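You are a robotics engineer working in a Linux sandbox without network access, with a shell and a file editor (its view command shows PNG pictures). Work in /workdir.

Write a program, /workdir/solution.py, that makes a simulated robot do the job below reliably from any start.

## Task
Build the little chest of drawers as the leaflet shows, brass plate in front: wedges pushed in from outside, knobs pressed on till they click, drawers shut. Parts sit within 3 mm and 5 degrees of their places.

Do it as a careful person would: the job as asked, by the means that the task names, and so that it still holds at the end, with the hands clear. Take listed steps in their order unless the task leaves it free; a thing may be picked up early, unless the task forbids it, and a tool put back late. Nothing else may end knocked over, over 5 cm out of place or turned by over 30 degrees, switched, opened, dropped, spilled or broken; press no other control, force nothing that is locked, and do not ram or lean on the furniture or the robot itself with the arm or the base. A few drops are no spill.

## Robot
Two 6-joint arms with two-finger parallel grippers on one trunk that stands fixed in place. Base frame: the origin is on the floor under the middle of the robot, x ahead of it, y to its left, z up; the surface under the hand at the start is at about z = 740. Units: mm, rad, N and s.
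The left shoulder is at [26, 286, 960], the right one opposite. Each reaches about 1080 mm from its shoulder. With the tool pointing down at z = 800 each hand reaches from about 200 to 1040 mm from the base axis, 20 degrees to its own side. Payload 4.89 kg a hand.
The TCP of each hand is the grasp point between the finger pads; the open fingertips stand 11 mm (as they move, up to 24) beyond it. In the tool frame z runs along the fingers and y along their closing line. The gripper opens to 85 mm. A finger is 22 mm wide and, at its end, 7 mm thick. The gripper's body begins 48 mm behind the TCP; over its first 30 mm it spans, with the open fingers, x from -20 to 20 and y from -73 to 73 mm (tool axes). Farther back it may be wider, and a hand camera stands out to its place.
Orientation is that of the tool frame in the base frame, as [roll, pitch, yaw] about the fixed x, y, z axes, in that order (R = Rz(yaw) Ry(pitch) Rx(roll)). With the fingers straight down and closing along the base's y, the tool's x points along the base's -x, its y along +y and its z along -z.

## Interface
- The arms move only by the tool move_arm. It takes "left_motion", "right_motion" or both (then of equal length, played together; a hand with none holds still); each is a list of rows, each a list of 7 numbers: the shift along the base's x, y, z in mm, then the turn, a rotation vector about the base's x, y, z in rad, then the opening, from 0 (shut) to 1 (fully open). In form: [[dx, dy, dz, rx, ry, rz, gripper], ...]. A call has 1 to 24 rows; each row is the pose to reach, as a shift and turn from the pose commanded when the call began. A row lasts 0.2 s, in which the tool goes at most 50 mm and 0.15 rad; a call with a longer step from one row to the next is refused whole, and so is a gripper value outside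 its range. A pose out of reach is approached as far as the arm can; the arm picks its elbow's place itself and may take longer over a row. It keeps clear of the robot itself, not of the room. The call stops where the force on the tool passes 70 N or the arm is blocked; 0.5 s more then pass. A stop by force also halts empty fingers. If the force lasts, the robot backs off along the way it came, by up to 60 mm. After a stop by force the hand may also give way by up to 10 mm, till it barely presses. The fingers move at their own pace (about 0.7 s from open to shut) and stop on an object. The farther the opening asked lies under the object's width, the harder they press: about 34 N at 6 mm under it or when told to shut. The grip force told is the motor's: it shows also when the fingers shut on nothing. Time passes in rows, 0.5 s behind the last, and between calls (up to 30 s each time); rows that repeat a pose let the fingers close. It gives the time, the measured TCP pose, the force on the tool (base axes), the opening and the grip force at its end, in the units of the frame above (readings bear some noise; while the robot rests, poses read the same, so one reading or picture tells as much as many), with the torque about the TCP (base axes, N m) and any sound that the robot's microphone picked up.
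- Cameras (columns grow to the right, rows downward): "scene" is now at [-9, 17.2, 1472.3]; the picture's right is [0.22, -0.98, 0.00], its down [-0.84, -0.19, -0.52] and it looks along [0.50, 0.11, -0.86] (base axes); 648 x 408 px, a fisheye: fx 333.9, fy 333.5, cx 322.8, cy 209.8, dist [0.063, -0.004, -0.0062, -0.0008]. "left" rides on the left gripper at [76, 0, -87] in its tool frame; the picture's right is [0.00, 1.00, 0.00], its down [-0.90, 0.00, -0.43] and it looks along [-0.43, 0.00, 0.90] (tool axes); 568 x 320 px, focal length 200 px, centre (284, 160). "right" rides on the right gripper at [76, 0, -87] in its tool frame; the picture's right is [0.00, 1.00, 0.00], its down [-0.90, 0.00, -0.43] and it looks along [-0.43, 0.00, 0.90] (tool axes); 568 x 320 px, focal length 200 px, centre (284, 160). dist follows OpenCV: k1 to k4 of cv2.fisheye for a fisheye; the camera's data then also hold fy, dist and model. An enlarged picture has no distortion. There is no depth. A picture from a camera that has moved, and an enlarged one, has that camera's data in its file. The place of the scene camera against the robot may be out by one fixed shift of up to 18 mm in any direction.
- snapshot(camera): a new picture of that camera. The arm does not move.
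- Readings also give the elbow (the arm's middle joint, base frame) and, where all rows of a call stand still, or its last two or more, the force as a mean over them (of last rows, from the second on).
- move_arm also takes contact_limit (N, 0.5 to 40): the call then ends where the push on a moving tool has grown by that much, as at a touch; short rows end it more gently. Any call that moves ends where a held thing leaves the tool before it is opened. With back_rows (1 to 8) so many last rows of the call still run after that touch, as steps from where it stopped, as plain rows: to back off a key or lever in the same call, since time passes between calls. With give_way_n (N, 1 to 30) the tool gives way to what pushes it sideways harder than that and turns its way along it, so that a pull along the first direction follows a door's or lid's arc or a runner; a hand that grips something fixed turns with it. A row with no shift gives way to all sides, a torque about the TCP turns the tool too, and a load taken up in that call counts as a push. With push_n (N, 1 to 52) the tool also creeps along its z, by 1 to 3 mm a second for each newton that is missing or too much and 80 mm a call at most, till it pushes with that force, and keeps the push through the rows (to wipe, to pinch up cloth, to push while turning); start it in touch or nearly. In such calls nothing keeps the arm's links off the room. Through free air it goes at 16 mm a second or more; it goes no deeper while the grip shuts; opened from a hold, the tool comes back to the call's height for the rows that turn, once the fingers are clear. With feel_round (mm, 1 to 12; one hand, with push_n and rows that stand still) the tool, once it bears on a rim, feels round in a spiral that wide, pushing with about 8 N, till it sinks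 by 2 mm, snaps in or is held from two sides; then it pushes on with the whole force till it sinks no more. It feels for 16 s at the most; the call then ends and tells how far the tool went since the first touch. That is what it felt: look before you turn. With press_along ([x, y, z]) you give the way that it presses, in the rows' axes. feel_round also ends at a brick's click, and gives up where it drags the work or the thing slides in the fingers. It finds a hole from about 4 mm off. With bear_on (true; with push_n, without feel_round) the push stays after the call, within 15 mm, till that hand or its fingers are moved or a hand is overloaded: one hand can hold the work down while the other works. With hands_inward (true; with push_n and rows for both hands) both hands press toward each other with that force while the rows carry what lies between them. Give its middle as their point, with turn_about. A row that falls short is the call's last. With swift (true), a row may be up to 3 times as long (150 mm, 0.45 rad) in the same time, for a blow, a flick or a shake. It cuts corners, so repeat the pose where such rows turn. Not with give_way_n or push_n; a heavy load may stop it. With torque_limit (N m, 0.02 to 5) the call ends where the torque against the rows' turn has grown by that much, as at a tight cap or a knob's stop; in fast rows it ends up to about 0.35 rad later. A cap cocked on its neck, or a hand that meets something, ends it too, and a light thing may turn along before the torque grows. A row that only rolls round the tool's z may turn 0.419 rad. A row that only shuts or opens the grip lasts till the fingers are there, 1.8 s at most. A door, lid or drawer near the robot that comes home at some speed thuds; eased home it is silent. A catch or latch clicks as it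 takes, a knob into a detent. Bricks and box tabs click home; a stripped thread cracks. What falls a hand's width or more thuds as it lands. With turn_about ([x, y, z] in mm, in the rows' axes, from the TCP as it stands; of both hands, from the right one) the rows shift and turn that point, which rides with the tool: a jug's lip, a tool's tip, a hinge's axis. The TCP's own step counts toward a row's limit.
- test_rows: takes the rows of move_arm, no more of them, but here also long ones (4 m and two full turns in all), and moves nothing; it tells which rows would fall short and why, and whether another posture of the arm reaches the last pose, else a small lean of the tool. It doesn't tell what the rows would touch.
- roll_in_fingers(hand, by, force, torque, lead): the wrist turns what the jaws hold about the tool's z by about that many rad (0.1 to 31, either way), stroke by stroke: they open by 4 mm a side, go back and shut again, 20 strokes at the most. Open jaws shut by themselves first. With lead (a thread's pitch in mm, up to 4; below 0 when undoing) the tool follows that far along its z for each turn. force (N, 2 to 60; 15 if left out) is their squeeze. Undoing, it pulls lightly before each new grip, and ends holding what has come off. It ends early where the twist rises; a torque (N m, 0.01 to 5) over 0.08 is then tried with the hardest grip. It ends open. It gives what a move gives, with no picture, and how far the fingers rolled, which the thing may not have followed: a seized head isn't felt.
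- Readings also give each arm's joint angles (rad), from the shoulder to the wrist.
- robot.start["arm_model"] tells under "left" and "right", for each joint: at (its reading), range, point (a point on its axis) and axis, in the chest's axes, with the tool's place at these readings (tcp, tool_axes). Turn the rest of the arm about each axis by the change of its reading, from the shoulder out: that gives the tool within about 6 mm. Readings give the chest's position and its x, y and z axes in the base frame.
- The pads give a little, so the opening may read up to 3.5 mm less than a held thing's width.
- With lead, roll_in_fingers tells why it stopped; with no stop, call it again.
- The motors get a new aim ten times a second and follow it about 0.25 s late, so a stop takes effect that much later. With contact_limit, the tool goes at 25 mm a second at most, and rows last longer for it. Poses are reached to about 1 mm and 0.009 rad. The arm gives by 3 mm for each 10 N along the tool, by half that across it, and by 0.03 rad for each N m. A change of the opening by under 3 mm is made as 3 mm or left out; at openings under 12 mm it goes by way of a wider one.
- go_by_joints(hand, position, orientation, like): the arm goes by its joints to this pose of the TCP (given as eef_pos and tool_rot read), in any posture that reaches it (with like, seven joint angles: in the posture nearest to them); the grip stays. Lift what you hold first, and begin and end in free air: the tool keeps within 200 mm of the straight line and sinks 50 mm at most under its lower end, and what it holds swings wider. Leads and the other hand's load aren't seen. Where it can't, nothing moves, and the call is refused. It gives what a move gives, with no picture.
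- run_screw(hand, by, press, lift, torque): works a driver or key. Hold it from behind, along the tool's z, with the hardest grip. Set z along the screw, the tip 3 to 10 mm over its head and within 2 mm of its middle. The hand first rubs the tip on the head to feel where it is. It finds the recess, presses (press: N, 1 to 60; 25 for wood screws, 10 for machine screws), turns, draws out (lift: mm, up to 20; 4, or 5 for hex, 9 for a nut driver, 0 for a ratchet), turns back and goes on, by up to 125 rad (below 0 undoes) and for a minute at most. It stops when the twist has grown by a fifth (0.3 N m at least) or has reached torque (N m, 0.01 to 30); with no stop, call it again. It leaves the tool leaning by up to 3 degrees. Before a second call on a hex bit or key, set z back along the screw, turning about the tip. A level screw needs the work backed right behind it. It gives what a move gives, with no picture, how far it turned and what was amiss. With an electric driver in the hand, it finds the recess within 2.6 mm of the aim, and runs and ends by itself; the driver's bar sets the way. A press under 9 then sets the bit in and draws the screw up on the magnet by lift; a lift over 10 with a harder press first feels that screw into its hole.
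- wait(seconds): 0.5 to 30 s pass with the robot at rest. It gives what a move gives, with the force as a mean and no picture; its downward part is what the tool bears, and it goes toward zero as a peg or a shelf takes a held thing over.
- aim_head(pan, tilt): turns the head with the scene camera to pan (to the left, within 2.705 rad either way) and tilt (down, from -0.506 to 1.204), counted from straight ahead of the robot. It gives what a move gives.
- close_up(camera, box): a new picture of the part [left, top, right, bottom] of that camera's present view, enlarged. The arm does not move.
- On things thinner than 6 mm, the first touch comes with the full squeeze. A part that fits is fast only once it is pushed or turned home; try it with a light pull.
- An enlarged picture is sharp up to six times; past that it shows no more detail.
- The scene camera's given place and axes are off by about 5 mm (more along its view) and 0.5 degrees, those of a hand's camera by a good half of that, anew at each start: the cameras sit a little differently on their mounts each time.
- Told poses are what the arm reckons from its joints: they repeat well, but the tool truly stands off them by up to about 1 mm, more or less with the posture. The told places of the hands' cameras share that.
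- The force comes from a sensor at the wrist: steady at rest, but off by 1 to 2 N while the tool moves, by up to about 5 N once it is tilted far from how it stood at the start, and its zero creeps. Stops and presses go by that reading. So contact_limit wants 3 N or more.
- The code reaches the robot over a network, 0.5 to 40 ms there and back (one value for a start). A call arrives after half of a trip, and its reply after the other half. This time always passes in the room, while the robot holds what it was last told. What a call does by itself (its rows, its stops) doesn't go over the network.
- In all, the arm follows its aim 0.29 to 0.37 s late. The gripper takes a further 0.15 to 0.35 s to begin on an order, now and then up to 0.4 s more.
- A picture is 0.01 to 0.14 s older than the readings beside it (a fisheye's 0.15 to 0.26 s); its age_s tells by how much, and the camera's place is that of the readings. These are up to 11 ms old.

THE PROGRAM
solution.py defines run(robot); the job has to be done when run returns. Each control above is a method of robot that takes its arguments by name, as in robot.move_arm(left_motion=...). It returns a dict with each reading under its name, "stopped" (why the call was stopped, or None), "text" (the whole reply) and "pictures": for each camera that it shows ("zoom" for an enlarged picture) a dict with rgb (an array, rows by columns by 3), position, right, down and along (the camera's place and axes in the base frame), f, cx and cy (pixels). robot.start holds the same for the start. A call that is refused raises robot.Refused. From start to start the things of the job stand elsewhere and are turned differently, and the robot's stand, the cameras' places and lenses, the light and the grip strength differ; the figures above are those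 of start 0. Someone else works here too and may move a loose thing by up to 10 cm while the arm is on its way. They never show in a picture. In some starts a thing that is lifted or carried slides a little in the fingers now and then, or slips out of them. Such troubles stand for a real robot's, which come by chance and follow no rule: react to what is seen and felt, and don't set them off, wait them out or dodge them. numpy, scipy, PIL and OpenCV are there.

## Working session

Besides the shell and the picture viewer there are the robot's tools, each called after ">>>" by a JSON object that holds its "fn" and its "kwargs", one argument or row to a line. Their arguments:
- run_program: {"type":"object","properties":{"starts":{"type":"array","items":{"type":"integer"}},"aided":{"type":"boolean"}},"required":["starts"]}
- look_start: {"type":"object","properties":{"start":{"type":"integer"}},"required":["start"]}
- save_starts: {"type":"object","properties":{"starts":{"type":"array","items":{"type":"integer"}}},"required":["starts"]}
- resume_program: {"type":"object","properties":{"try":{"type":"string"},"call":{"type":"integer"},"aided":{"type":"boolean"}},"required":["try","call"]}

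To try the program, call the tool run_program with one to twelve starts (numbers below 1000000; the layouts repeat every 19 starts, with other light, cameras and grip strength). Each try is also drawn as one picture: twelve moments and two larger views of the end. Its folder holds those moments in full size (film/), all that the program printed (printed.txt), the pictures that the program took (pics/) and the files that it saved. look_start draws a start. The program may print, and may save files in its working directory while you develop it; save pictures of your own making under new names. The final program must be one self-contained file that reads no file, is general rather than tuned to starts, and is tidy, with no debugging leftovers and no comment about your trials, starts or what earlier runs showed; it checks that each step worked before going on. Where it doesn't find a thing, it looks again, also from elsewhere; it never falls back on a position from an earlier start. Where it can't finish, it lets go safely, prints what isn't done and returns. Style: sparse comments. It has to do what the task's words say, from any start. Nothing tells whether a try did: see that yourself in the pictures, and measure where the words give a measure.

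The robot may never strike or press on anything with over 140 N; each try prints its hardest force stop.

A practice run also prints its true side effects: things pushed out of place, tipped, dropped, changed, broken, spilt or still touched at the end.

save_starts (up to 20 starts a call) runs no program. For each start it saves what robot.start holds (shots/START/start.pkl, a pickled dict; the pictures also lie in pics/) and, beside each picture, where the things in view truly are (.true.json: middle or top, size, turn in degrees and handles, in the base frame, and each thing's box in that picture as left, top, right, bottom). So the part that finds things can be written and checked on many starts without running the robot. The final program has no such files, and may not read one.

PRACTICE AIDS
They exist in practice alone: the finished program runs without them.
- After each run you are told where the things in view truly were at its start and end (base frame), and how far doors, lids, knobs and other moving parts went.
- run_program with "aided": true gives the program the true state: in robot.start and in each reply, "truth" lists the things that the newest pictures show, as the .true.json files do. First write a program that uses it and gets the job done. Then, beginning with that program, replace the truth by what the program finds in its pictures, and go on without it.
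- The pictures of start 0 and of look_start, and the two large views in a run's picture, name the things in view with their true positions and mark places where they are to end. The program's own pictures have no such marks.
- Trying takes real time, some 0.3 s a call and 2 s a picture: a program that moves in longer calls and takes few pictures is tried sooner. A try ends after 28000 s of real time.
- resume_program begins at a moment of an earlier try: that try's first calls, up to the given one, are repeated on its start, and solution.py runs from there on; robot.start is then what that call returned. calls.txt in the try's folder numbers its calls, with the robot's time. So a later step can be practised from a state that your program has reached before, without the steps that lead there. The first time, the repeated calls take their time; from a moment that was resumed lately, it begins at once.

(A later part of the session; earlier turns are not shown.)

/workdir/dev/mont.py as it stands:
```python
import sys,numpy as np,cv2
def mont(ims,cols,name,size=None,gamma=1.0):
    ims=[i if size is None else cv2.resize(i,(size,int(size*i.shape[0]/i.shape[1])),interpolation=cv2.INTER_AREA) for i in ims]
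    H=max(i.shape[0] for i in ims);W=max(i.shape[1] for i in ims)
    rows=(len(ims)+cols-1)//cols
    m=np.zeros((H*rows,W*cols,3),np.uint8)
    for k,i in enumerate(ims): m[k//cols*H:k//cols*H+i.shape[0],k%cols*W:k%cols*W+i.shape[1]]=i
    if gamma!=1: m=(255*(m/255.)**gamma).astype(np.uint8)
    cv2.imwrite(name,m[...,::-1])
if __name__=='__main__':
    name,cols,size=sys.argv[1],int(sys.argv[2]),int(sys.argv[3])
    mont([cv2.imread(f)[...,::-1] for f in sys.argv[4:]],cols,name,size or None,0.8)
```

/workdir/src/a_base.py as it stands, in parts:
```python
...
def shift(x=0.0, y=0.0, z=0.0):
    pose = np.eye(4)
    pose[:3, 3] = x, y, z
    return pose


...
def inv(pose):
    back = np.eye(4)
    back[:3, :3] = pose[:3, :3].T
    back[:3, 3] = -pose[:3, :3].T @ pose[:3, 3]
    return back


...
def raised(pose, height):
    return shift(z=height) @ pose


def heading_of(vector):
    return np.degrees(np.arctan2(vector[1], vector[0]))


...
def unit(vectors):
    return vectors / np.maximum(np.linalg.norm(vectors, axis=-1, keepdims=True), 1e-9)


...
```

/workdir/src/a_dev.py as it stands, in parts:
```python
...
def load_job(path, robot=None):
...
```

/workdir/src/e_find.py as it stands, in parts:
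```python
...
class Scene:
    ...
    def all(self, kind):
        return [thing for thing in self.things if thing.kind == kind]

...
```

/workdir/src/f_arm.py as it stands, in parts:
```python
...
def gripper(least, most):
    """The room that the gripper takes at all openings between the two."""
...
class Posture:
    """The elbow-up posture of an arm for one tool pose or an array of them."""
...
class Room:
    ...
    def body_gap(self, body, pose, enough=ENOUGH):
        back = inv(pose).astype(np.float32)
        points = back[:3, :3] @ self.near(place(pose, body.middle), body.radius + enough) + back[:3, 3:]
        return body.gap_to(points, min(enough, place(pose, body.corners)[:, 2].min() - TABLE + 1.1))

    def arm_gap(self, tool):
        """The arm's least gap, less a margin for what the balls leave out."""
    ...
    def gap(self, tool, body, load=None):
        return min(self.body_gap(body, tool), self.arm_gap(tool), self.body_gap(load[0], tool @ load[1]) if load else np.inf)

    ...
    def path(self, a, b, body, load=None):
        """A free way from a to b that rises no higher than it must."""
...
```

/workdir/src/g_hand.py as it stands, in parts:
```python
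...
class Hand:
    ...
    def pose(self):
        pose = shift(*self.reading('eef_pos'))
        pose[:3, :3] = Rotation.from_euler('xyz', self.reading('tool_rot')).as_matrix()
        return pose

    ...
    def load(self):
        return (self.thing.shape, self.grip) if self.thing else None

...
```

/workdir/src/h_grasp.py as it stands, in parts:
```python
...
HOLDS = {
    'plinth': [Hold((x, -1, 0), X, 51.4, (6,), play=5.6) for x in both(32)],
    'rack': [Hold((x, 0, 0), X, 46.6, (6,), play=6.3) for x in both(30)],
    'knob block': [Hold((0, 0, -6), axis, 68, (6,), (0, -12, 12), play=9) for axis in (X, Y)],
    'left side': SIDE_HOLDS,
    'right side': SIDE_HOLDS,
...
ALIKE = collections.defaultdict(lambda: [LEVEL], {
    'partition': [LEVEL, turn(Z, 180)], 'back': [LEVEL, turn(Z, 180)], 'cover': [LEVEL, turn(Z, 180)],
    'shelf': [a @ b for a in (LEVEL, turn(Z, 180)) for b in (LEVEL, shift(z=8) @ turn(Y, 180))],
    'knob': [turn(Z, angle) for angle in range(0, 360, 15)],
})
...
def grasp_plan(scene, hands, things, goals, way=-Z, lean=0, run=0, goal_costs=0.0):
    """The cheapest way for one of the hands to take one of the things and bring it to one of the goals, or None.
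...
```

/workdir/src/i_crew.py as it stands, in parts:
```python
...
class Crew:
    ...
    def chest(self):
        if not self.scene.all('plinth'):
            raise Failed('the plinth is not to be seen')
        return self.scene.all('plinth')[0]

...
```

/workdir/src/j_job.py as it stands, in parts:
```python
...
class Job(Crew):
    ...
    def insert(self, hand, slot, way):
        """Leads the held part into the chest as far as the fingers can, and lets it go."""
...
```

```bash
cd /workdir && ls runs/017_start10/seen | tail -45 && ls runs/017_start10 && grep -n TRUE runs/017_start10/printed.txt | tail -30 | cut -c1-330; sed -n 440,520p runs/017_start10/calls.txt | cut -c1-200
```

```text
0227_inspect_back.jpg
0240_back_0.jpg
0240_back_1.jpg
0249_overview.jpg
0298_inspect_back.jpg
0301_inspect_back.jpg
0310_back_0.jpg
0310_back_1.jpg
0318_overview.jpg
0357_inspect_back.jpg
0363_inspect_back.jpg
0375_back_0.jpg
0375_back_1.jpg
0386_back_0.jpg
0386_back_1.jpg
0391_inspect_cover.jpg
0403_cover_0.jpg
0403_cover_1.jpg
0413_cover_0.jpg
0413_cover_1.jpg
0417_inspect_wedge.jpg
0431_wedge_0.jpg
0431_wedge_1.jpg
0436_wedge_0.jpg
0436_wedge_1.jpg
0442_wedge_0.jpg
0442_wedge_1.jpg
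0454_lost_wedge_0.jpg
0463_overview.jpg
0467_inspect_wedge.jpg
0481_wedge_0.jpg
0481_wedge_1.jpg
0489_wedge_0.jpg
0489_wedge_1.jpg
0494_wedge_0.jpg
0494_wedge_1.jpg
0512_overview.jpg
0516_lost_wedge.jpg
0524_overview.jpg
0528_lost_wedge.jpg
0536_overview.jpg
0540_lost_wedge.jpg
0548_overview.jpg
0554_overview.jpg
0560_overview.jpg
calls.txt
film
film.png
pics
printed.txt
seen
solution.py
state108.pkl
state135.pkl
state224.pkl
state298.pkl
state357.pkl
state386.pkl
state413.pkl
state463.pkl
state512.pkl
state524.pkl
state536.pkl
state548.pkl
state554.pkl
state560.pkl
state57.pkl
state80.pkl
319:      TRUE [666.0, 102.0, 749.0] -70.0 left s[-62.6, 0.4, 51.0] right [64.8, -0.2, 51.0] partit[-0.8, -5.0, 34.0] backbo[1.0, 37.9, 40.0] cover [2.2, 0.3, 100.0] tusk w[-58.5, 0.0, 102.0] tusk w[-103.1, 0.3, 103.0]
327:      TRUE [666.0, 102.0, 749.0] -70.0 left s[-63.6, 0.8, 51.0] right [63.9, 0.2, 51.0] partit[-0.8, -5.0, 34.0] backbo[0.1, 38.3, 39.0] cover [0.0, 0.0, 99.0] tusk w[-62.6, 0.4, 101.0]
328:      TRUE [666.0, 102.0, 749.0] -70.0 left s[-63.6, 0.8, 51.0] right [63.9, 0.2, 51.0] partit[-0.8, -5.0, 34.0] backbo[0.1, 38.3, 39.0] cover [0.0, 0.0, 99.0] tusk w[-62.6, 0.4, 101.0]
337:      TRUE [667.0, 102.0, 749.0] -70.0 left s[-63.6, 0.8, 51.0] right [63.9, 0.2, 51.0] partit[-0.8, -5.0, 34.0] backbo[0.1, 38.3, 39.0] cover [0.0, 0.0, 99.0] tusk w[-61.7, 0.1, 101.0]
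338:      TRUE [667.0, 102.0, 749.0] -70.0 left s[-63.6, 0.8, 51.0] right [63.9, 0.2, 51.0] partit[-0.8, -5.0, 34.0] backbo[0.1, 38.3, 39.0] cover [0.0, 0.0, 99.0] tusk w[-61.7, 0.1, 101.0]
339:      TRUE [667.0, 102.0, 749.0] -70.0 left s[-63.6, 0.8, 51.0] right [63.9, 0.2, 51.0] partit[-0.8, -5.0, 34.0] backbo[0.1, 38.3, 39.0] cover [0.0, 0.0, 99.0] tusk w[-61.7, 0.1, 101.0]
340:      TRUE [667.0, 102.0, 749.0] -70.0 left s[-63.6, 0.8, 51.0] right [63.9, 0.2, 51.0] partit[-0.8, -5.0, 34.0] backbo[0.1, 38.3, 39.0] cover [0.0, 0.0, 99.0] tusk w[-61.7, 0.1, 101.0]
345:      TRUE [667.0, 102.0, 749.0] -70.0 left s[-63.6, 0.8, 51.0] right [63.9, 0.2, 51.0] partit[-0.8, -5.0, 34.0] backbo[0.1, 38.3, 39.0] cover [0.0, 0.0, 99.0] tusk w[-61.7, 0.1, 101.0]
349:      TRUE [667.0, 102.0, 749.0] -70.0 left s[-63.6, 0.8, 51.0] right [63.9, 0.2, 51.0] partit[-0.8, -5.0, 34.0] backbo[0.1, 38.3, 39.0] cover [0.0, 0.0, 99.0] tusk w[-61.7, 0.1, 101.0]
350:      TRUE [667.0, 102.0, 749.0] -70.0 left s[-63.6, 0.8, 51.0] right [63.9, 0.2, 51.0] partit[-0.8, -5.0, 34.0] backbo[0.1, 38.3, 39.0] cover [0.0, 0.0, 99.0] tusk w[-61.7, 0.1, 101.0]
351:      TRUE [667.0, 102.0, 749.0] -70.0 left s[-63.6, 0.8, 51.0] right [63.9, 0.2, 51.0] partit[-0.8, -5.0, 34.0] backbo[0.1, 38.3, 39.0] cover [0.0, 0.0, 99.0] tusk w[-61.7, 0.1, 101.0]
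352:      TRUE [667.0, 102.0, 749.0] -70.0 left s[-63.6, 0.8, 51.0] right [63.9, 0.2, 51.0] partit[-0.8, -5.0, 34.0] backbo[0.1, 38.3, 39.0] cover [0.0, 0.0, 99.0] tusk w[-61.7, 0.1, 101.0]
356:      TRUE [667.0, 102.0, 749.0] -70.0 left s[-63.6, 0.8, 51.0] right [63.9, 0.2, 51.0] partit[-0.8, -5.0, 34.0] backbo[0.1, 38.3, 39.0] cover [0.0, 0.0, 99.0] tusk w[-61.7, 0.1, 101.0]
360:      TRUE [667.0, 102.0, 749.0] -70.0 left s[-63.6, 0.8, 51.0] right [63.9, 0.2, 51.0] partit[-0.8, -5.0, 34.0] backbo[0.1, 38.3, 39.0] cover [0.0, 0.0, 99.0] tusk w[-61.7, 0.1, 101.0]
361:      TRUE [667.0, 102.0, 749.0] -70.0 left s[-63.6, 0.8, 51.0] right [63.9, 0.2, 51.0] partit[-0.8, -5.0, 34.0] backbo[0.1, 38.3, 39.0] cover [0.0, 0.0, 99.0] tusk w[-61.7, 0.1, 101.0]
362:      TRUE [667.0, 102.0, 749.0] -70.0 left s[-63.6, 0.8, 51.0] right [63.9, 0.2, 51.0] partit[-0.8, -5.0, 34.0] backbo[0.1, 38.3, 39.0] cover [0.0, 0.0, 99.0] tusk w[-61.7, 0.1, 101.0]
363:      TRUE [667.0, 102.0, 749.0] -70.0 left s[-63.6, 0.8, 51.0] right [63.9, 0.2, 51.0] partit[-0.8, -5.0, 34.0] backbo[0.1, 38.3, 39.0] cover [0.0, 0.0, 99.0] tusk w[-61.7, 0.1, 101.0]
367:      TRUE [667.0, 102.0, 749.0] -70.0 left s[-63.6, 0.8, 51.0] right [63.9, 0.2, 51.0] partit[-0.8, -5.0, 34.0] backbo[0.1, 38.3, 39.0] cover [0.0, 0.0, 99.0] tusk w[-61.7, 0.1, 101.0]
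371:      TRUE [667.0, 102.0, 749.0] -70.0 left s[-63.6, 0.8, 51.0] right [63.9, 0.2, 51.0] partit[-0.8, -5.0, 34.0] backbo[0.1, 38.3, 39.0] cover [0.0, 0.0, 99.0] tusk w[-61.7, 0.1, 101.0]
372:      TRUE [667.0, 102.0, 749.0] -70.0 left s[-63.6, 0.8, 51.0] right [63.9, 0.2, 51.0] partit[-0.8, -5.0, 34.0] backbo[0.1, 38.3, 39.0] cover [0.0, 0.0, 99.0] tusk w[-61.7, 0.1, 101.0]
373:      TRUE [667.0, 102.0, 749.0] -70.0 left s[-63.6, 0.8, 51.0] right [63.9, 0.2, 51.0] partit[-0.8, -5.0, 34.0] backbo[0.1, 38.3, 39.0] cover [0.0, 0.0, 99.0] tusk w[-61.7, 0.1, 101.0]
374:      TRUE [667.0, 102.0, 749.0] -70.0 left s[-63.6, 0.8, 51.0] right [63.9, 0.2, 51.0] partit[-0.8, -5.0, 34.0] backbo[0.1, 38.3, 39.0] cover [0.0, 0.0, 99.0] tusk w[-61.7, 0.1, 101.0]
379:      TRUE [667.0, 102.0, 749.0] -70.0 left s[-63.6, 0.8, 51.0] right [63.9, 0.2, 51.0] partit[-0.8, -5.0, 34.0] backbo[0.1, 38.3, 39.0] cover [0.0, 0.0, 99.0] tusk w[-61.7, 0.1, 101.0]
380:      TRUE [667.0, 102.0, 749.0] -70.0 left s[-63.6, 0.8, 51.0] right [63.9, 0.2, 51.0] partit[-0.8, -5.0, 34.0] backbo[0.1, 38.3, 39.0] cover [0.0, 0.0, 99.0] tusk w[-61.7, 0.1, 101.0]
381:      TRUE [667.0, 102.0, 749.0] -70.0 left s[-63.6, 0.8, 51.0] right [63.9, 0.2, 51.0] partit[-0.8, -5.0, 34.0] backbo[0.1, 38.3, 39.0] cover [0.0, 0.0, 99.0] tusk w[-61.7, 0.1, 101.0]
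382:      TRUE [667.0, 102.0, 749.0] -70.0 left s[-63.6, 0.8, 51.0] right [63.9, 0.2, 51.0] partit[-0.8, -5.0, 34.0] backbo[0.1, 38.3, 39.0] cover [0.0, 0.0, 99.0] tusk w[-61.7, 0.1, 101.0]
387:      TRUE [667.0, 102.0, 749.0] -70.0 left s[-63.6, 0.8, 51.0] right [63.9, 0.2, 51.0] partit[-0.8, -5.0, 34.0] backbo[0.1, 38.3, 39.0] cover [0.0, 0.0, 99.0] tusk w[-61.7, 0.1, 101.0]
388:      TRUE [667.0, 102.0, 749.0] -70.0 left s[-63.6, 0.8, 51.0] right [63.9, 0.2, 51.0] partit[-0.8, -5.0, 34.0] backbo[0.1, 38.3, 39.0] cover [0.0, 0.0, 99.0] tusk w[-61.7, 0.1, 101.0]
389:      TRUE [667.0, 102.0, 749.0] -70.0 left s[-63.6, 0.8, 51.0] right [63.9, 0.2, 51.0] partit[-0.8, -5.0, 34.0] backbo[0.1, 38.3, 39.0] cover [0.0, 0.0, 99.0] tusk w[-61.7, 0.1, 101.0]
390:      TRUE [667.0, 102.0, 749.0] -70.0 left s[-63.6, 0.8, 51.0] right [63.9, 0.2, 51.0] partit[-0.8, -5.0, 34.0] backbo[0.1, 38.3, 39.0] cover [0.0, 0.0, 99.0] tusk w[-61.7, 0.1, 101.0]
440 762.9 s wait
441 763.0 s close_up
442 763.0 s close_up
443 766.6 s move_arm
444 770.0 s move_arm
445 771.9 s move_arm
446 775.0 s move_arm
447 777.2 s move_arm
448 779.8 s move_arm
449 780.6 s move_arm
450 781.5 s move_arm
451 783.3 s move_arm
452 785.0 s move_arm
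453 786.1 s wait
454 786.2 s close_up
455 791.7 s move_arm
456 792.7 s move_arm
457 796.5 s move_arm
458 797.5 s aim_head
459 798.7 s wait
460 798.7 s close_up
461 798.8 s close_up
462 798.9 s close_up
463 798.9 s close_up
464 811.2 s move_arm
465 812.9 s move_arm
466 814.0 s wait
467 814.1 s close_up
468 815.3 s move_arm
469 816.4 s move_arm
470 817.4 s move_arm
471 818.5 s move_arm
472 820.3 s move_arm
473 821.8 s move_arm
474 823.4 s move_arm
475 828.4 s move_arm
476 829.8 s move_arm
477 835.2 s move_arm
478 836.2 s move_arm
479 837.4 s wait
480 837.4 s close_up
481 837.5 s close_up
482 839.6 s move_arm
483 840.6 s move_arm
484 841.6 s move_arm
485 842.7 s move_arm
486 845.0 s move_arm
487 846.1 s wait
488 846.1 s close_up
489 846.2 s close_up
490 849.4 s move_arm
491 851.4 s move_arm
492 852.5 s wait
493 852.6 s close_up
494 852.7 s close_up
495 857.7 s move_arm
496 859.8 s move_arm
497 862.9 s move_arm
498 864.1 s move_arm
499 865.2 s move_arm
500 866.2 s move_arm
501 868.2 s move_arm
502 870.0 s move_arm
503 871.7 s move_arm
504 876.6 s move_arm
505 877.9 s move_arm
506 882.0 s move_arm
507 883.1 s aim_head
508 884.2 s wait
509 884.2 s close_up
510 884.3 s close_up
511 884.4 s close_up
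512 884.5 s close_up
513 895.6 s move_arm
514 897.9 s move_arm
515 899.0 s wait
516 899.1 s close_up
517 904.1 s move_arm
518 906.4 s move_arm
519 907.4 s aim_head
520 908.6 s wait
```

```bash
cd /workdir && S=runs/017_start10/seen; python3 dev/mont.py pics/m.png 3 660 $S/0240_back_0.jpg $S/0240_back_1.jpg $S/0454_lost_wedge_0.jpg $S/0463_overview.jpg $S/0489_wedge_1.jpg $S/0494_wedge_0.jpg $S/0494_wedge_1.jpg $S/0512_overview.jpg $S/0516_lost_wedge.jpg
```

```text
(no output)
```

View /workdir/pics/m.png

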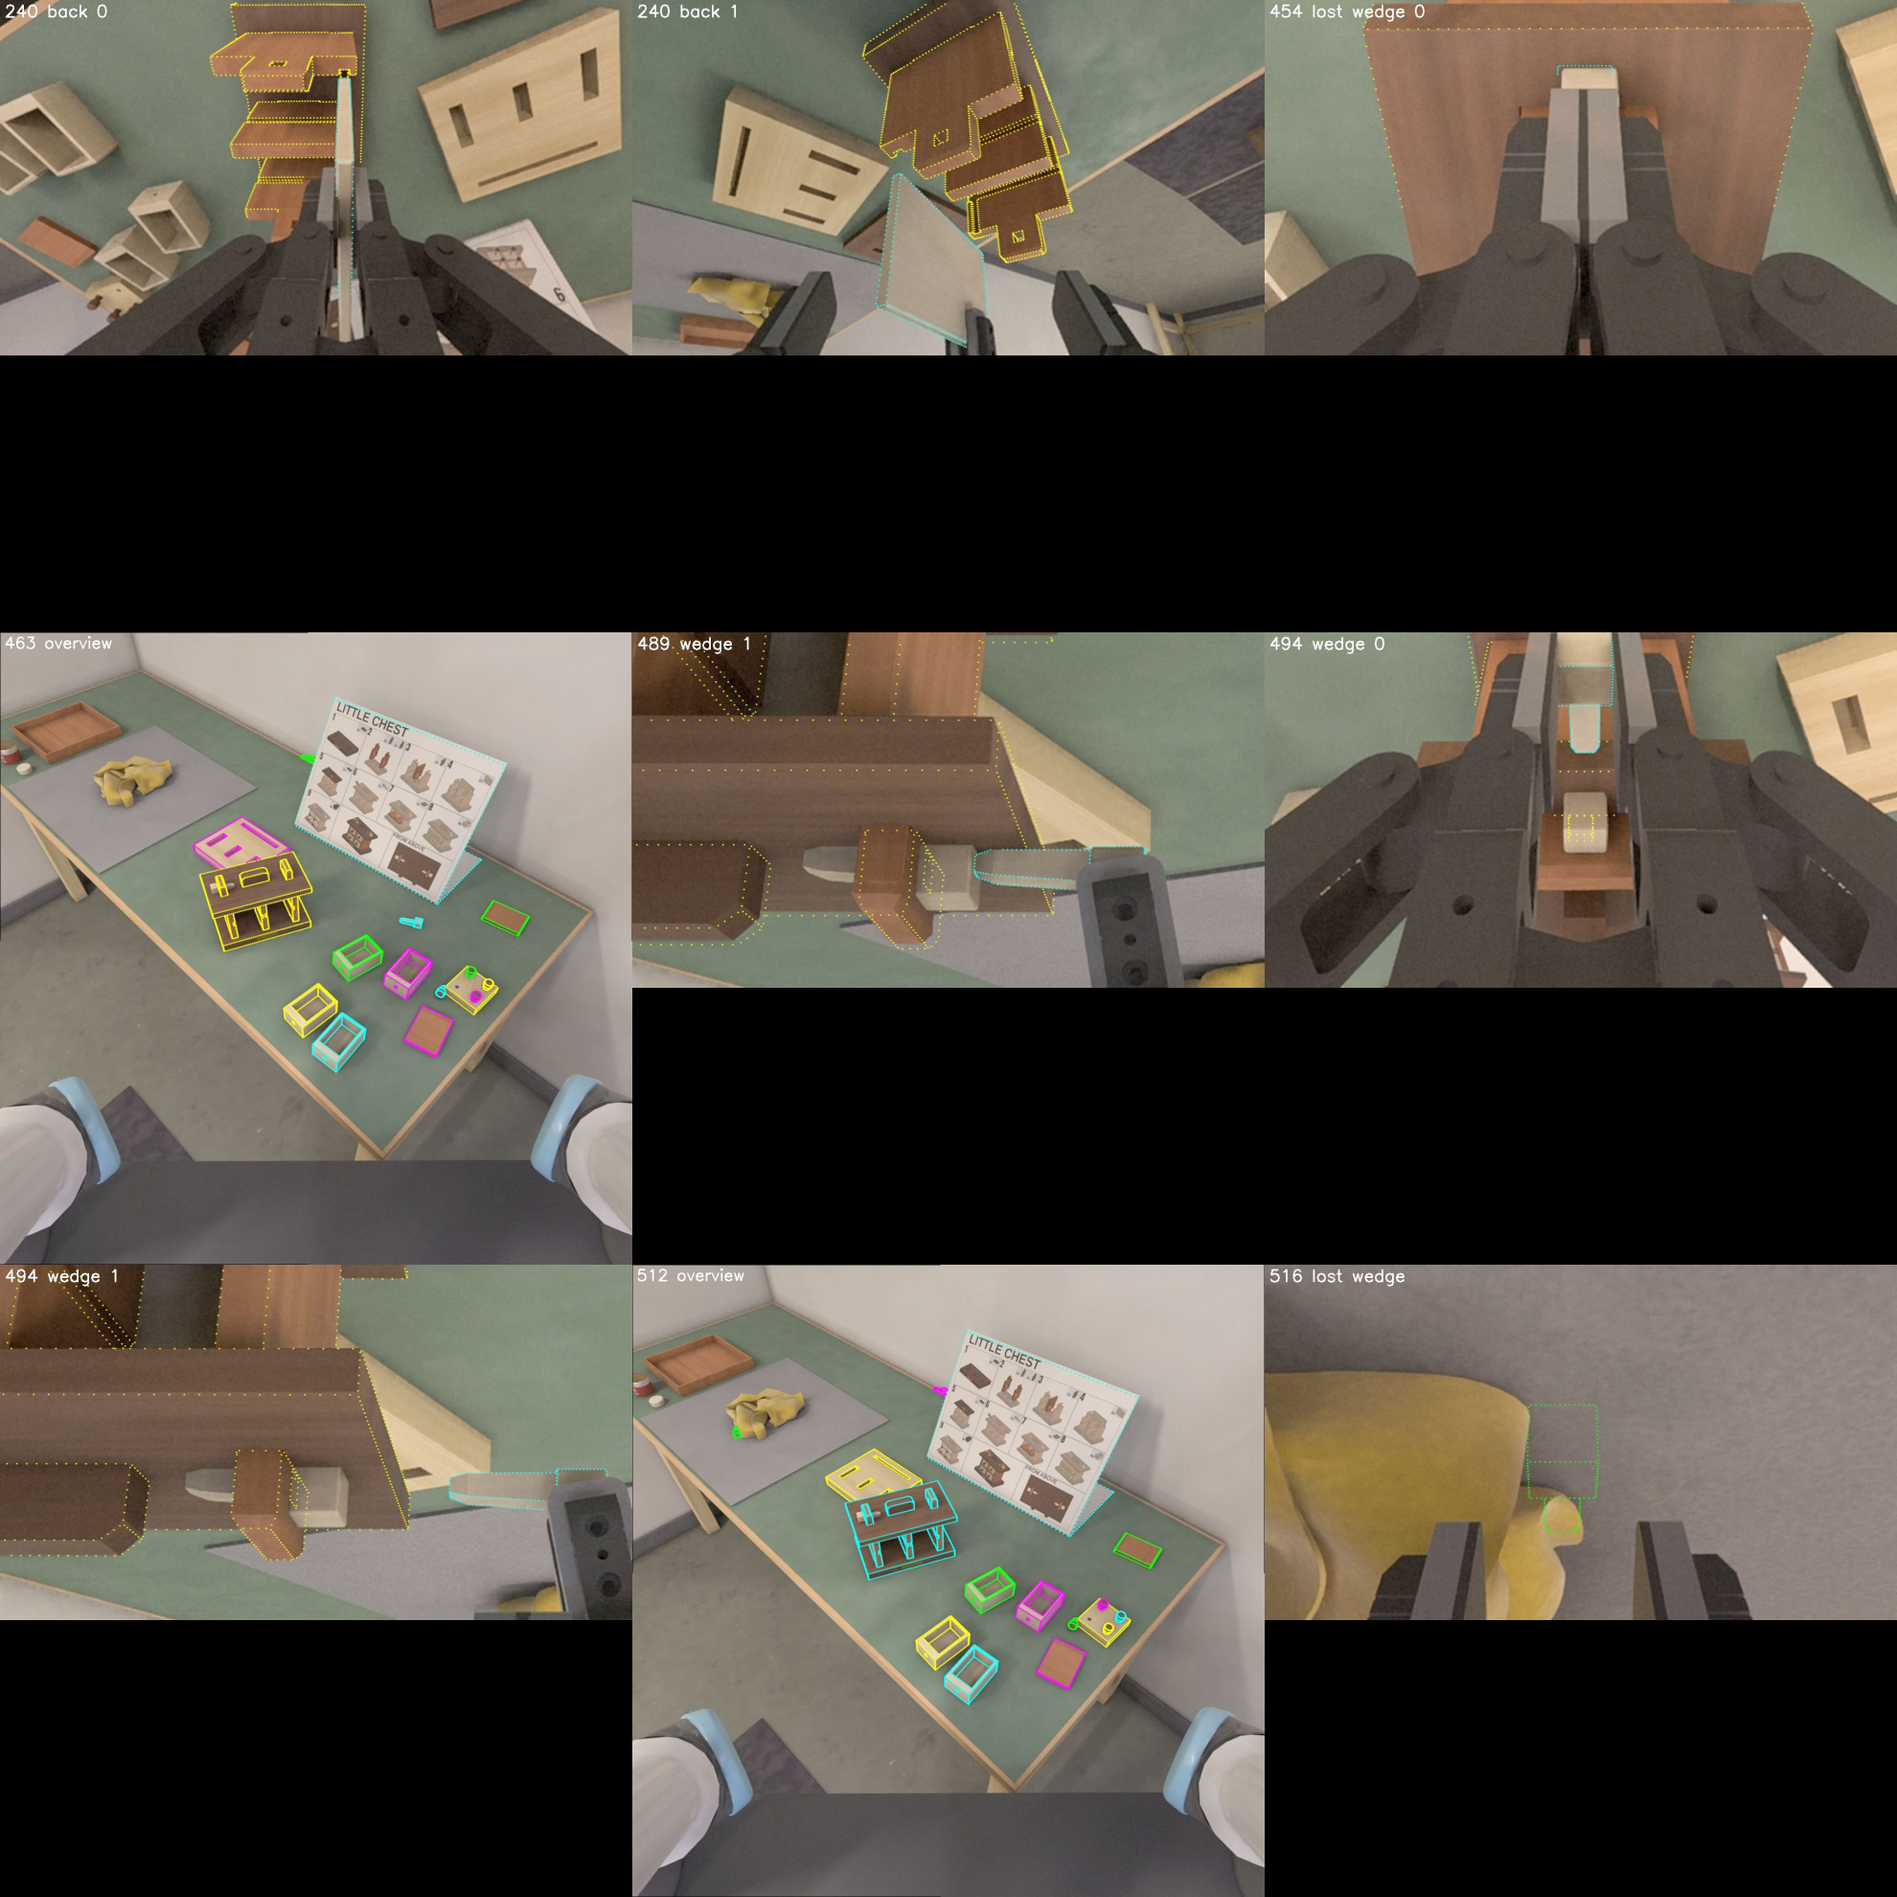

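```bash
cd /workdir && ls runs/017_start10/pics | wc -l; ls runs/017_start10/pics | head -30; awk '{print $4}' runs/017_start10/calls.txt | sort | uniq -c; cat dev/lib.py; cat dev/build.py; sed -n 1,200p dev/fake.py
```

```text
228
000_left.json
000_left.png
000_right.json
000_right.png
000_scene.json
000_scene.png
006_zoom.json
006_zoom.png
007_zoom.json
007_zoom.png
008_zoom.json
008_zoom.png
009_zoom.json
009_zoom.png
013_zoom.json
013_zoom.png
017_zoom.json
017_zoom.png
021_zoom.json
021_zoom.png
025_zoom.json
025_zoom.png
031_zoom.json
031_zoom.png
035_zoom.json
035_zoom.png
039_zoom.json
039_zoom.png
043_zoom.json
043_zoom.png
     11 aim_head
    111 close_up
    379 move_arm
     59 wait
import glob,os
_here=os.path.dirname(os.path.abspath(__file__))
for _f in sorted(glob.glob(_here+'/../src/*.py')): exec(compile(open(_f).read(),_f,'exec'))
import pickle,sys,time
from mont import mont
def overlay(view,items,scale=2,gamma=.75,others=()):
    im=cv2.resize((255*(view.rgb/255.)**gamma).astype(np.uint8),None,fx=scale,fy=scale,interpolation=cv2.INTER_CUBIC)
    for k,(shape,pose) in enumerate(items):
        px,_,_=visible_edges(view,shape,pose,[o for j,o in enumerate(items) if j!=k]+list(others))
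        col=[(0,255,255),(255,255,0),(255,0,255),(0,255,0),(60,60,255)][k%5]
        for u,v in px: cv2.circle(im,(int((u*scale-.5)*16),int((v*scale-.5)*16)),12,col,-1,cv2.LINE_AA,4)
    return im
np.set_printoptions(precision=2,suppress=True,linewidth=160)
import json
from PIL import Image
def load_pic(path):
    d=json.load(open(path+'.json')); d['rgb']=np.array(Image.open(path+'.png').convert('RGB'))
    return d
import glob,sys,re
files=sorted(glob.glob('/workdir/src/*.py'))
final=sys.argv[1:]==['final']
text=''.join(open(f).read() for f in files if not (final and f.endswith('a_dev.py')))
if final:
    text=re.sub(r'^ *(for k in views: )?(note|show|heard|truly|count_call|checkpoint|trace)\(.*\n','',text,flags=re.M)
elif len(sys.argv)>1:
    text=text.replace('    Job(robot).build()',f"    load_job('/workdir/runs/{sys.argv[1]}/state{sys.argv[2]}.pkl', robot).build()")
open('/workdir/solution.py','w').write(text)
compile(text,'solution.py','exec')
# kinematic stand-in: exact moves, perfect vision
import sys,os
sys.path.insert(0,os.path.dirname(__file__))
import lib
from lib import *
lib.show=lambda *a:None
VERB=os.environ.get('V')
LOG=[]
def quiet(*w):
    if VERB or (isinstance(w[0],str) and any(k in w[0] for k in ('NO STEADY','rearr','AT call','site'))): print('   ',*[round(float(x),2) if isinstance(x,(float,np.floating)) else x for x in w],flush=True)
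    if w[0]=='take': LOG.append(f'{w[1][:5]}:{w[2][0]}{w[3]:.1f}')
    if w[0]=='  watch': LOG.append(f'w{w[1]}')
    if w[0]=='  steady': LOG.append(f's{w[3]:.0f}')
    if w[0]=='  pushed': LOG.append(f'p{w[1][0]}')
lib.note=quiet
lib.checkpoint=lambda job:LOG.append('|')
class Robot:
    class Refused(Exception): pass
    def __init__(s,n):
        s.start=pickle.load(open(f'/workdir/shots/{n}/start.pkl','rb')); s.r={k:v for k,v in s.start.items() if k!='pictures'}; s.rows=0; s.calls=0
    def wait(s,seconds): return dict(s.r,text='',stopped=None)
    def move_arm(s,left_motion=None,right_motion=None,**o):
        n='left' if left_motion else 'right'; rows=np.array(left_motion or right_motion); hand=[h for h in s.job.hands if h.name==n][0]
        assert len(rows)<=24
        prev=np.eye(4)
        for r in rows:
            p=moved(np.eye(4),r[:6]); d,a=gap_between(prev,p); prev=p
            if d>50 or rad(a)>.15: raise s.Refused(f'step {d} {a}')
        s.rows+=len(rows); s.calls+=1
        P=moved(hand.aim,rows[-1,:6]); text=''
        fn=sys._getframe(3).f_code.co_name,sys._getframe(4).f_code.co_name
        if 'contact_limit' in o and fn[1]=='steady': P=raised(P,7)
        if 'contact_limit' in o and fn[1]=='feel_in' and len(rows)>1 and np.allclose(rows[-1],rows[-2]) and abs(rows[-1,2])>.9*np.linalg.norm(rows[-1,:3]): P=raised(P,1.5)
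        if 'contact_limit' in o and fn[1]=='press':
            P=moved(hand.aim,rows[-1,:6]*(1.5 if hand.thing else 3)/12); text='heard: snap' if hand.thing else ''
        w=rows[-1,6]*85
        if hand.hold is not None and w<hand.hold.width and (hand.thing or fn[1]=='grasp'): w=hand.hold.width
        s.r[n+'_eef_pos']=P[:3,3].tolist(); s.r[n+'_tool_rot']=Rotation.from_matrix(P[:3,:3]).as_euler('xyz').tolist(); s.r[n+'_grip_width']=w
        return dict(s.r,text=text,stopped='as much as was asked' if 'contact_limit' in o and gap_between(P,moved(hand.aim,rows[-1,:6]))[0]>.1 else None)
class Fake(Job):
    def overview(s):
        s.park_both()
        if s.scene.table is None:
            table,things,off=pickle.load(open(f'/workdir/data/scene{s.n}.pkl','rb'))
            s.scene.table=table; table.pose=shift(*off[:2])@table.pose; s.scene.things=[Thing(k,shift(*off)@p) for k,p in things]
            s.scene.clutter=lambda v:np.zeros((0,3))
    def calibrate(s,hand):
        s.make_way(hand); k=0
        for aside,tilt,distance in ((0,5,290),(-95,15,230),(0,30,220),(95,15,230)):
            tool=s.viewpoint(hand,s.chest.middle,heading_of(s.chest.middle-hand.shoulder)+aside,tilt,distance)
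            if tool is not None: s.travel(hand,tool); k+=1
        LOG.append(f'cal{k}'); hand.lens=LEVEL
    def inspect(s,hand,thing): thing.sure=True
    def measure(s,hand,thing,*a): pass
    def hunt(s): pass
    def look_in_chest(s,*a): pass
if __name__=='__main__':
  for n in map(int,sys.argv[1:]):
    t=time.time(); LOG.clear(); r=Robot(n); j=r.job=Fake(r); j.n=n
    print('=====',n); j.build(); print(' '.join(LOG)); print('rows',r.rows,'calls',r.calls,'cpu',round(time.time()-t),flush=True)
```

```bash
cd /workdir && cat > dev/t20.py <<'E'
import sys; sys.path.insert(0,'dev')
from lib import *
import lib
job=load_job('runs/017_start10/state224.pkl')
kind,slot,way=job.steps[0]
goals=[job.chest.pose@slot@a for a in ALIKE[kind]]
for h in job.hands: h.mishaps.clear()
plan=grasp_plan(job.scene,job.hands,job.scene.all(kind),goals,-Z,0,86)
print(plan.cost, plan.hand.name, HOLDS[kind].index(plan.hold)); print((inv(job.chest.pose)@goals[plan.goal]@plan.grip))
room=job.room(plan.hand,plan.thing)
tool=goals[plan.goal]@plan.grip
print(room.body_gap(plan.hold.body,tool), room.body_gap(gripper(6,6),tool))
for hold in HOLDS[kind]:
    for g,c in zip(hold.grips,hold.costs):
        t=goals[0]@g
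        if t[2,2]<-.999: print((inv(job.chest.pose)@t)[:3,3], round(c,2), round(room.body_gap(hold.body,t),1), round(room.body_gap(gripper(6,6),t),1))
E
timeout 300 python3 dev/t20.py; grep -v TRUE runs/017_start8/printed.txt | cut -c1-200 | sed -n '/call 203/,$p' | grep -n -B12 -A6 'no free way' | head -80
```

```text
0.8564786081853195 left 2
[[ -1.     0.     0.09 -33.08]
 [ -0.     1.     0.    38.35]
 [ -0.09  -0.    -1.    83.33]
 [  0.     0.     0.     1.  ]]
2.327667236328125 2.327667236328125
[-22.    38.35  83.38] 0.2 5.0 5.0
[-22.    38.35  88.38] 1.2 5.0 5.0
[-22.    38.35  92.38] 2.0 5.0 5.0
[-22.    38.35  83.38] 0.2 5.0 5.0
[-22.    38.35  88.38] 1.2 5.0 5.0
[-22.    38.35  92.38] 2.0 5.0 5.0
[22.   38.35 83.38] 0.2 5.0 5.0
[22.   38.35 88.38] 1.2 5.0 5.0
[22.   38.35 92.38] 2.0 5.0 5.0
[22.   38.35 83.38] 0.2 5.0 5.0
[22.   38.35 88.38] 1.2 5.0 5.0
[22.   38.35 92.38] 2.0 5.0 5.0
[-32.    38.35  83.38] 0.0 6.0 6.0
[-32.    38.35  88.38] 1.0 6.0 6.0
[-32.    38.35  92.38] 1.8 6.0 6.0
[-32.    38.35  83.38] 0.0 6.0 6.0
[-32.    38.35  88.38] 1.0 6.0 6.0
[-32.    38.35  92.38] 1.8 6.0 6.0
[32.   38.35 83.38] 0.0 6.0 6.0
[32.   38.35 88.38] 1.0 6.0 6.0
[32.   38.35 92.38] 1.8 6.0 6.0
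[32.   38.35 83.38] 0.0 6.0 6.0
[32.   38.35 88.38] 1.0 6.0 6.0
[32.   38.35 92.38] 1.8 6.0 6.0
[-43.    38.35  83.38] 0.22 -5.0 -5.0
[-43.    38.35  88.38] 1.22 -3.9 -3.7
[-43.    38.35  92.38] 2.02 -2.1 -2.0
[-43.    38.35  83.38] 0.22 -5.0 -5.0
[-43.    38.35  88.38] 1.22 -3.9 -3.7
[-43.    38.35  92.38] 2.02 -2.1 -2.0
[43.   38.35 83.38] 0.22 -5.0 -5.0
[43.   38.35 88.38] 1.22 -3.5 -3.5
[43.   38.35 92.38] 2.02 -2.1 -1.7
[43.   38.35 83.38] 0.22 -5.0 -5.0
[43.   38.35 88.38] 1.22 -3.5 -3.5
[43.   38.35 92.38] 2.02 -2.1 -1.7
81-  steady [ 0.53  0.46 -1.33] [-5.2 -1.7 31.5] 20.0
82-Setback: the left hand was stopped: it fell short
83-  AT call 323 Failed follow:1174 < glide:1178 < settle:1185 < feel_in:1202 < insert:1918 < mount:2026
84-missing {} gone ['drawer', 'wedge']
85-   feel [-0.38  0.17  3.15] [ 0.1 -1.2  0.8]
86-  down 1.19 [ 0.1 -1.2  0.8]
87-  inspect wedge 0.81 154 [ 0.45 -1.13 -0.03 -0.04 -0.04 -0.06]
88-== call 346 clock 637.0 real 1004 cpu 103: wedge
89-take wedge right 3.41 [682.97  -7.87 739.83]
90-  inspect wedge 0.82 156 [-0.53 -1.08  0.24 -0.02 -0.02  0.09]
91-  at grasp [-0.36  0.57  0.31] [-0.1 -0.3 -0.3]
92-  width 13.9 [-0.2 -0.1  0. ]
93:Setback: no free way for the right hand
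94-  AT call 359 Failed path:1053 < route:1471 < travel:1474 < insert:1902 < mount:2026
95-missing {} gone []
96-== call 367 clock 674.1 real 1067 cpu 111: wedge
97:Setback: no free way for the right hand
98-  AT call 367 Failed path:1053 < route:1471 < travel:1474 < insert:1902 < mount:2026
99-missing {} gone []
100-== call 373 clock 683.9 real 1096 cpu 119: wedge
101:Setback: no free way for the right hand
102-  AT call 373 Failed path:1053 < route:1471 < travel:1474 < insert:1902 < mount:2026
103-missing {} gone []
104-   feel [0.52 0.33 1.8 ] [-1.2 -0.2  3.9]
105-  down -0.23 [-1.2 -0.2  3.9]
106-  inspect wedge 0.79 156 [ 0.57  0.4   0.25 -0.03 -0.03  0.13]
107-== call 390 clock 719.0 real 1153 cpu 129: wedge
```

```bash
cd /workdir && cat > dev/t21.py <<'E'
import sys; sys.path.insert(0,'dev')
from lib import *
job=load_job('runs/017_start8/state367.pkl')
kind,slot,way=job.steps[0]
hand=job.courier
b=job.chest.pose @ shift(*(Z * 1.2 - way * 48)) @ slot @ inv(hand.grip)
print(job.chest.pose[:3,3], heading_of(job.chest.pose[:3,0]), b)
room=job.room(hand); a=hand.aim
P=Posture(hand.shoulder,b); print(P.spare,P.roll,P.tilt,P.possible, Posture(hand.shoulder,a).roll)
print(room.gap(a,hand.body,hand.load),room.gap(b,hand.body,hand.load), room.arm_gap(b), room.body_gap(hand.body,b), room.body_gap(hand.load[0],b@hand.load[1]))
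for h in (0,30,60,100,150,200,250): 
    print(h,[ (round(float(Posture(hand.shoulder,p).spare)),round(room.gap(p,hand.body,hand.load),1)) for p in [shift(*(pull*unit((hand.shoulder-b[:3,3])*(1,1,0))))@raised(b,h) for pull in (0,90,200)]])
print(a[2,3],b[2,3])
E
timeout 300 python3 dev/t21.py
```

```text
[625.79  80.91 758.72] -131.2578868672817 [[  0.66   0.75  -0.06 706.09]
 [  0.75  -0.66  -0.07 172.84]
 [ -0.09   0.    -1.   883.72]
 [  0.     0.     0.     1.  ]]
9.180903650680762 165.48146761150144 5.238454544511444 False -32.12130693440876
20.0 -inf -inf 11.51629638671875 1.6761474609375
0 [(9, -inf), (98, np.float64(-2.8)), (206, np.float64(-3.3))]
30 [(2, -inf), (90, np.float64(8.8)), (197, np.float64(9.4))]
60 [(-6, -inf), (81, 20.0), (186, 20.0)]
100 [(-18, -inf), (68, 20.0), (170, 20.0)]
150 [(-36, -inf), (48, 20.0), (148, 20.0)]
200 [(-56, -inf), (26, 20.0), (122, 20.0)]
250 [(-78, -inf), (1, -inf), (94, 20.0)]
1100.0 883.7165270757696
```

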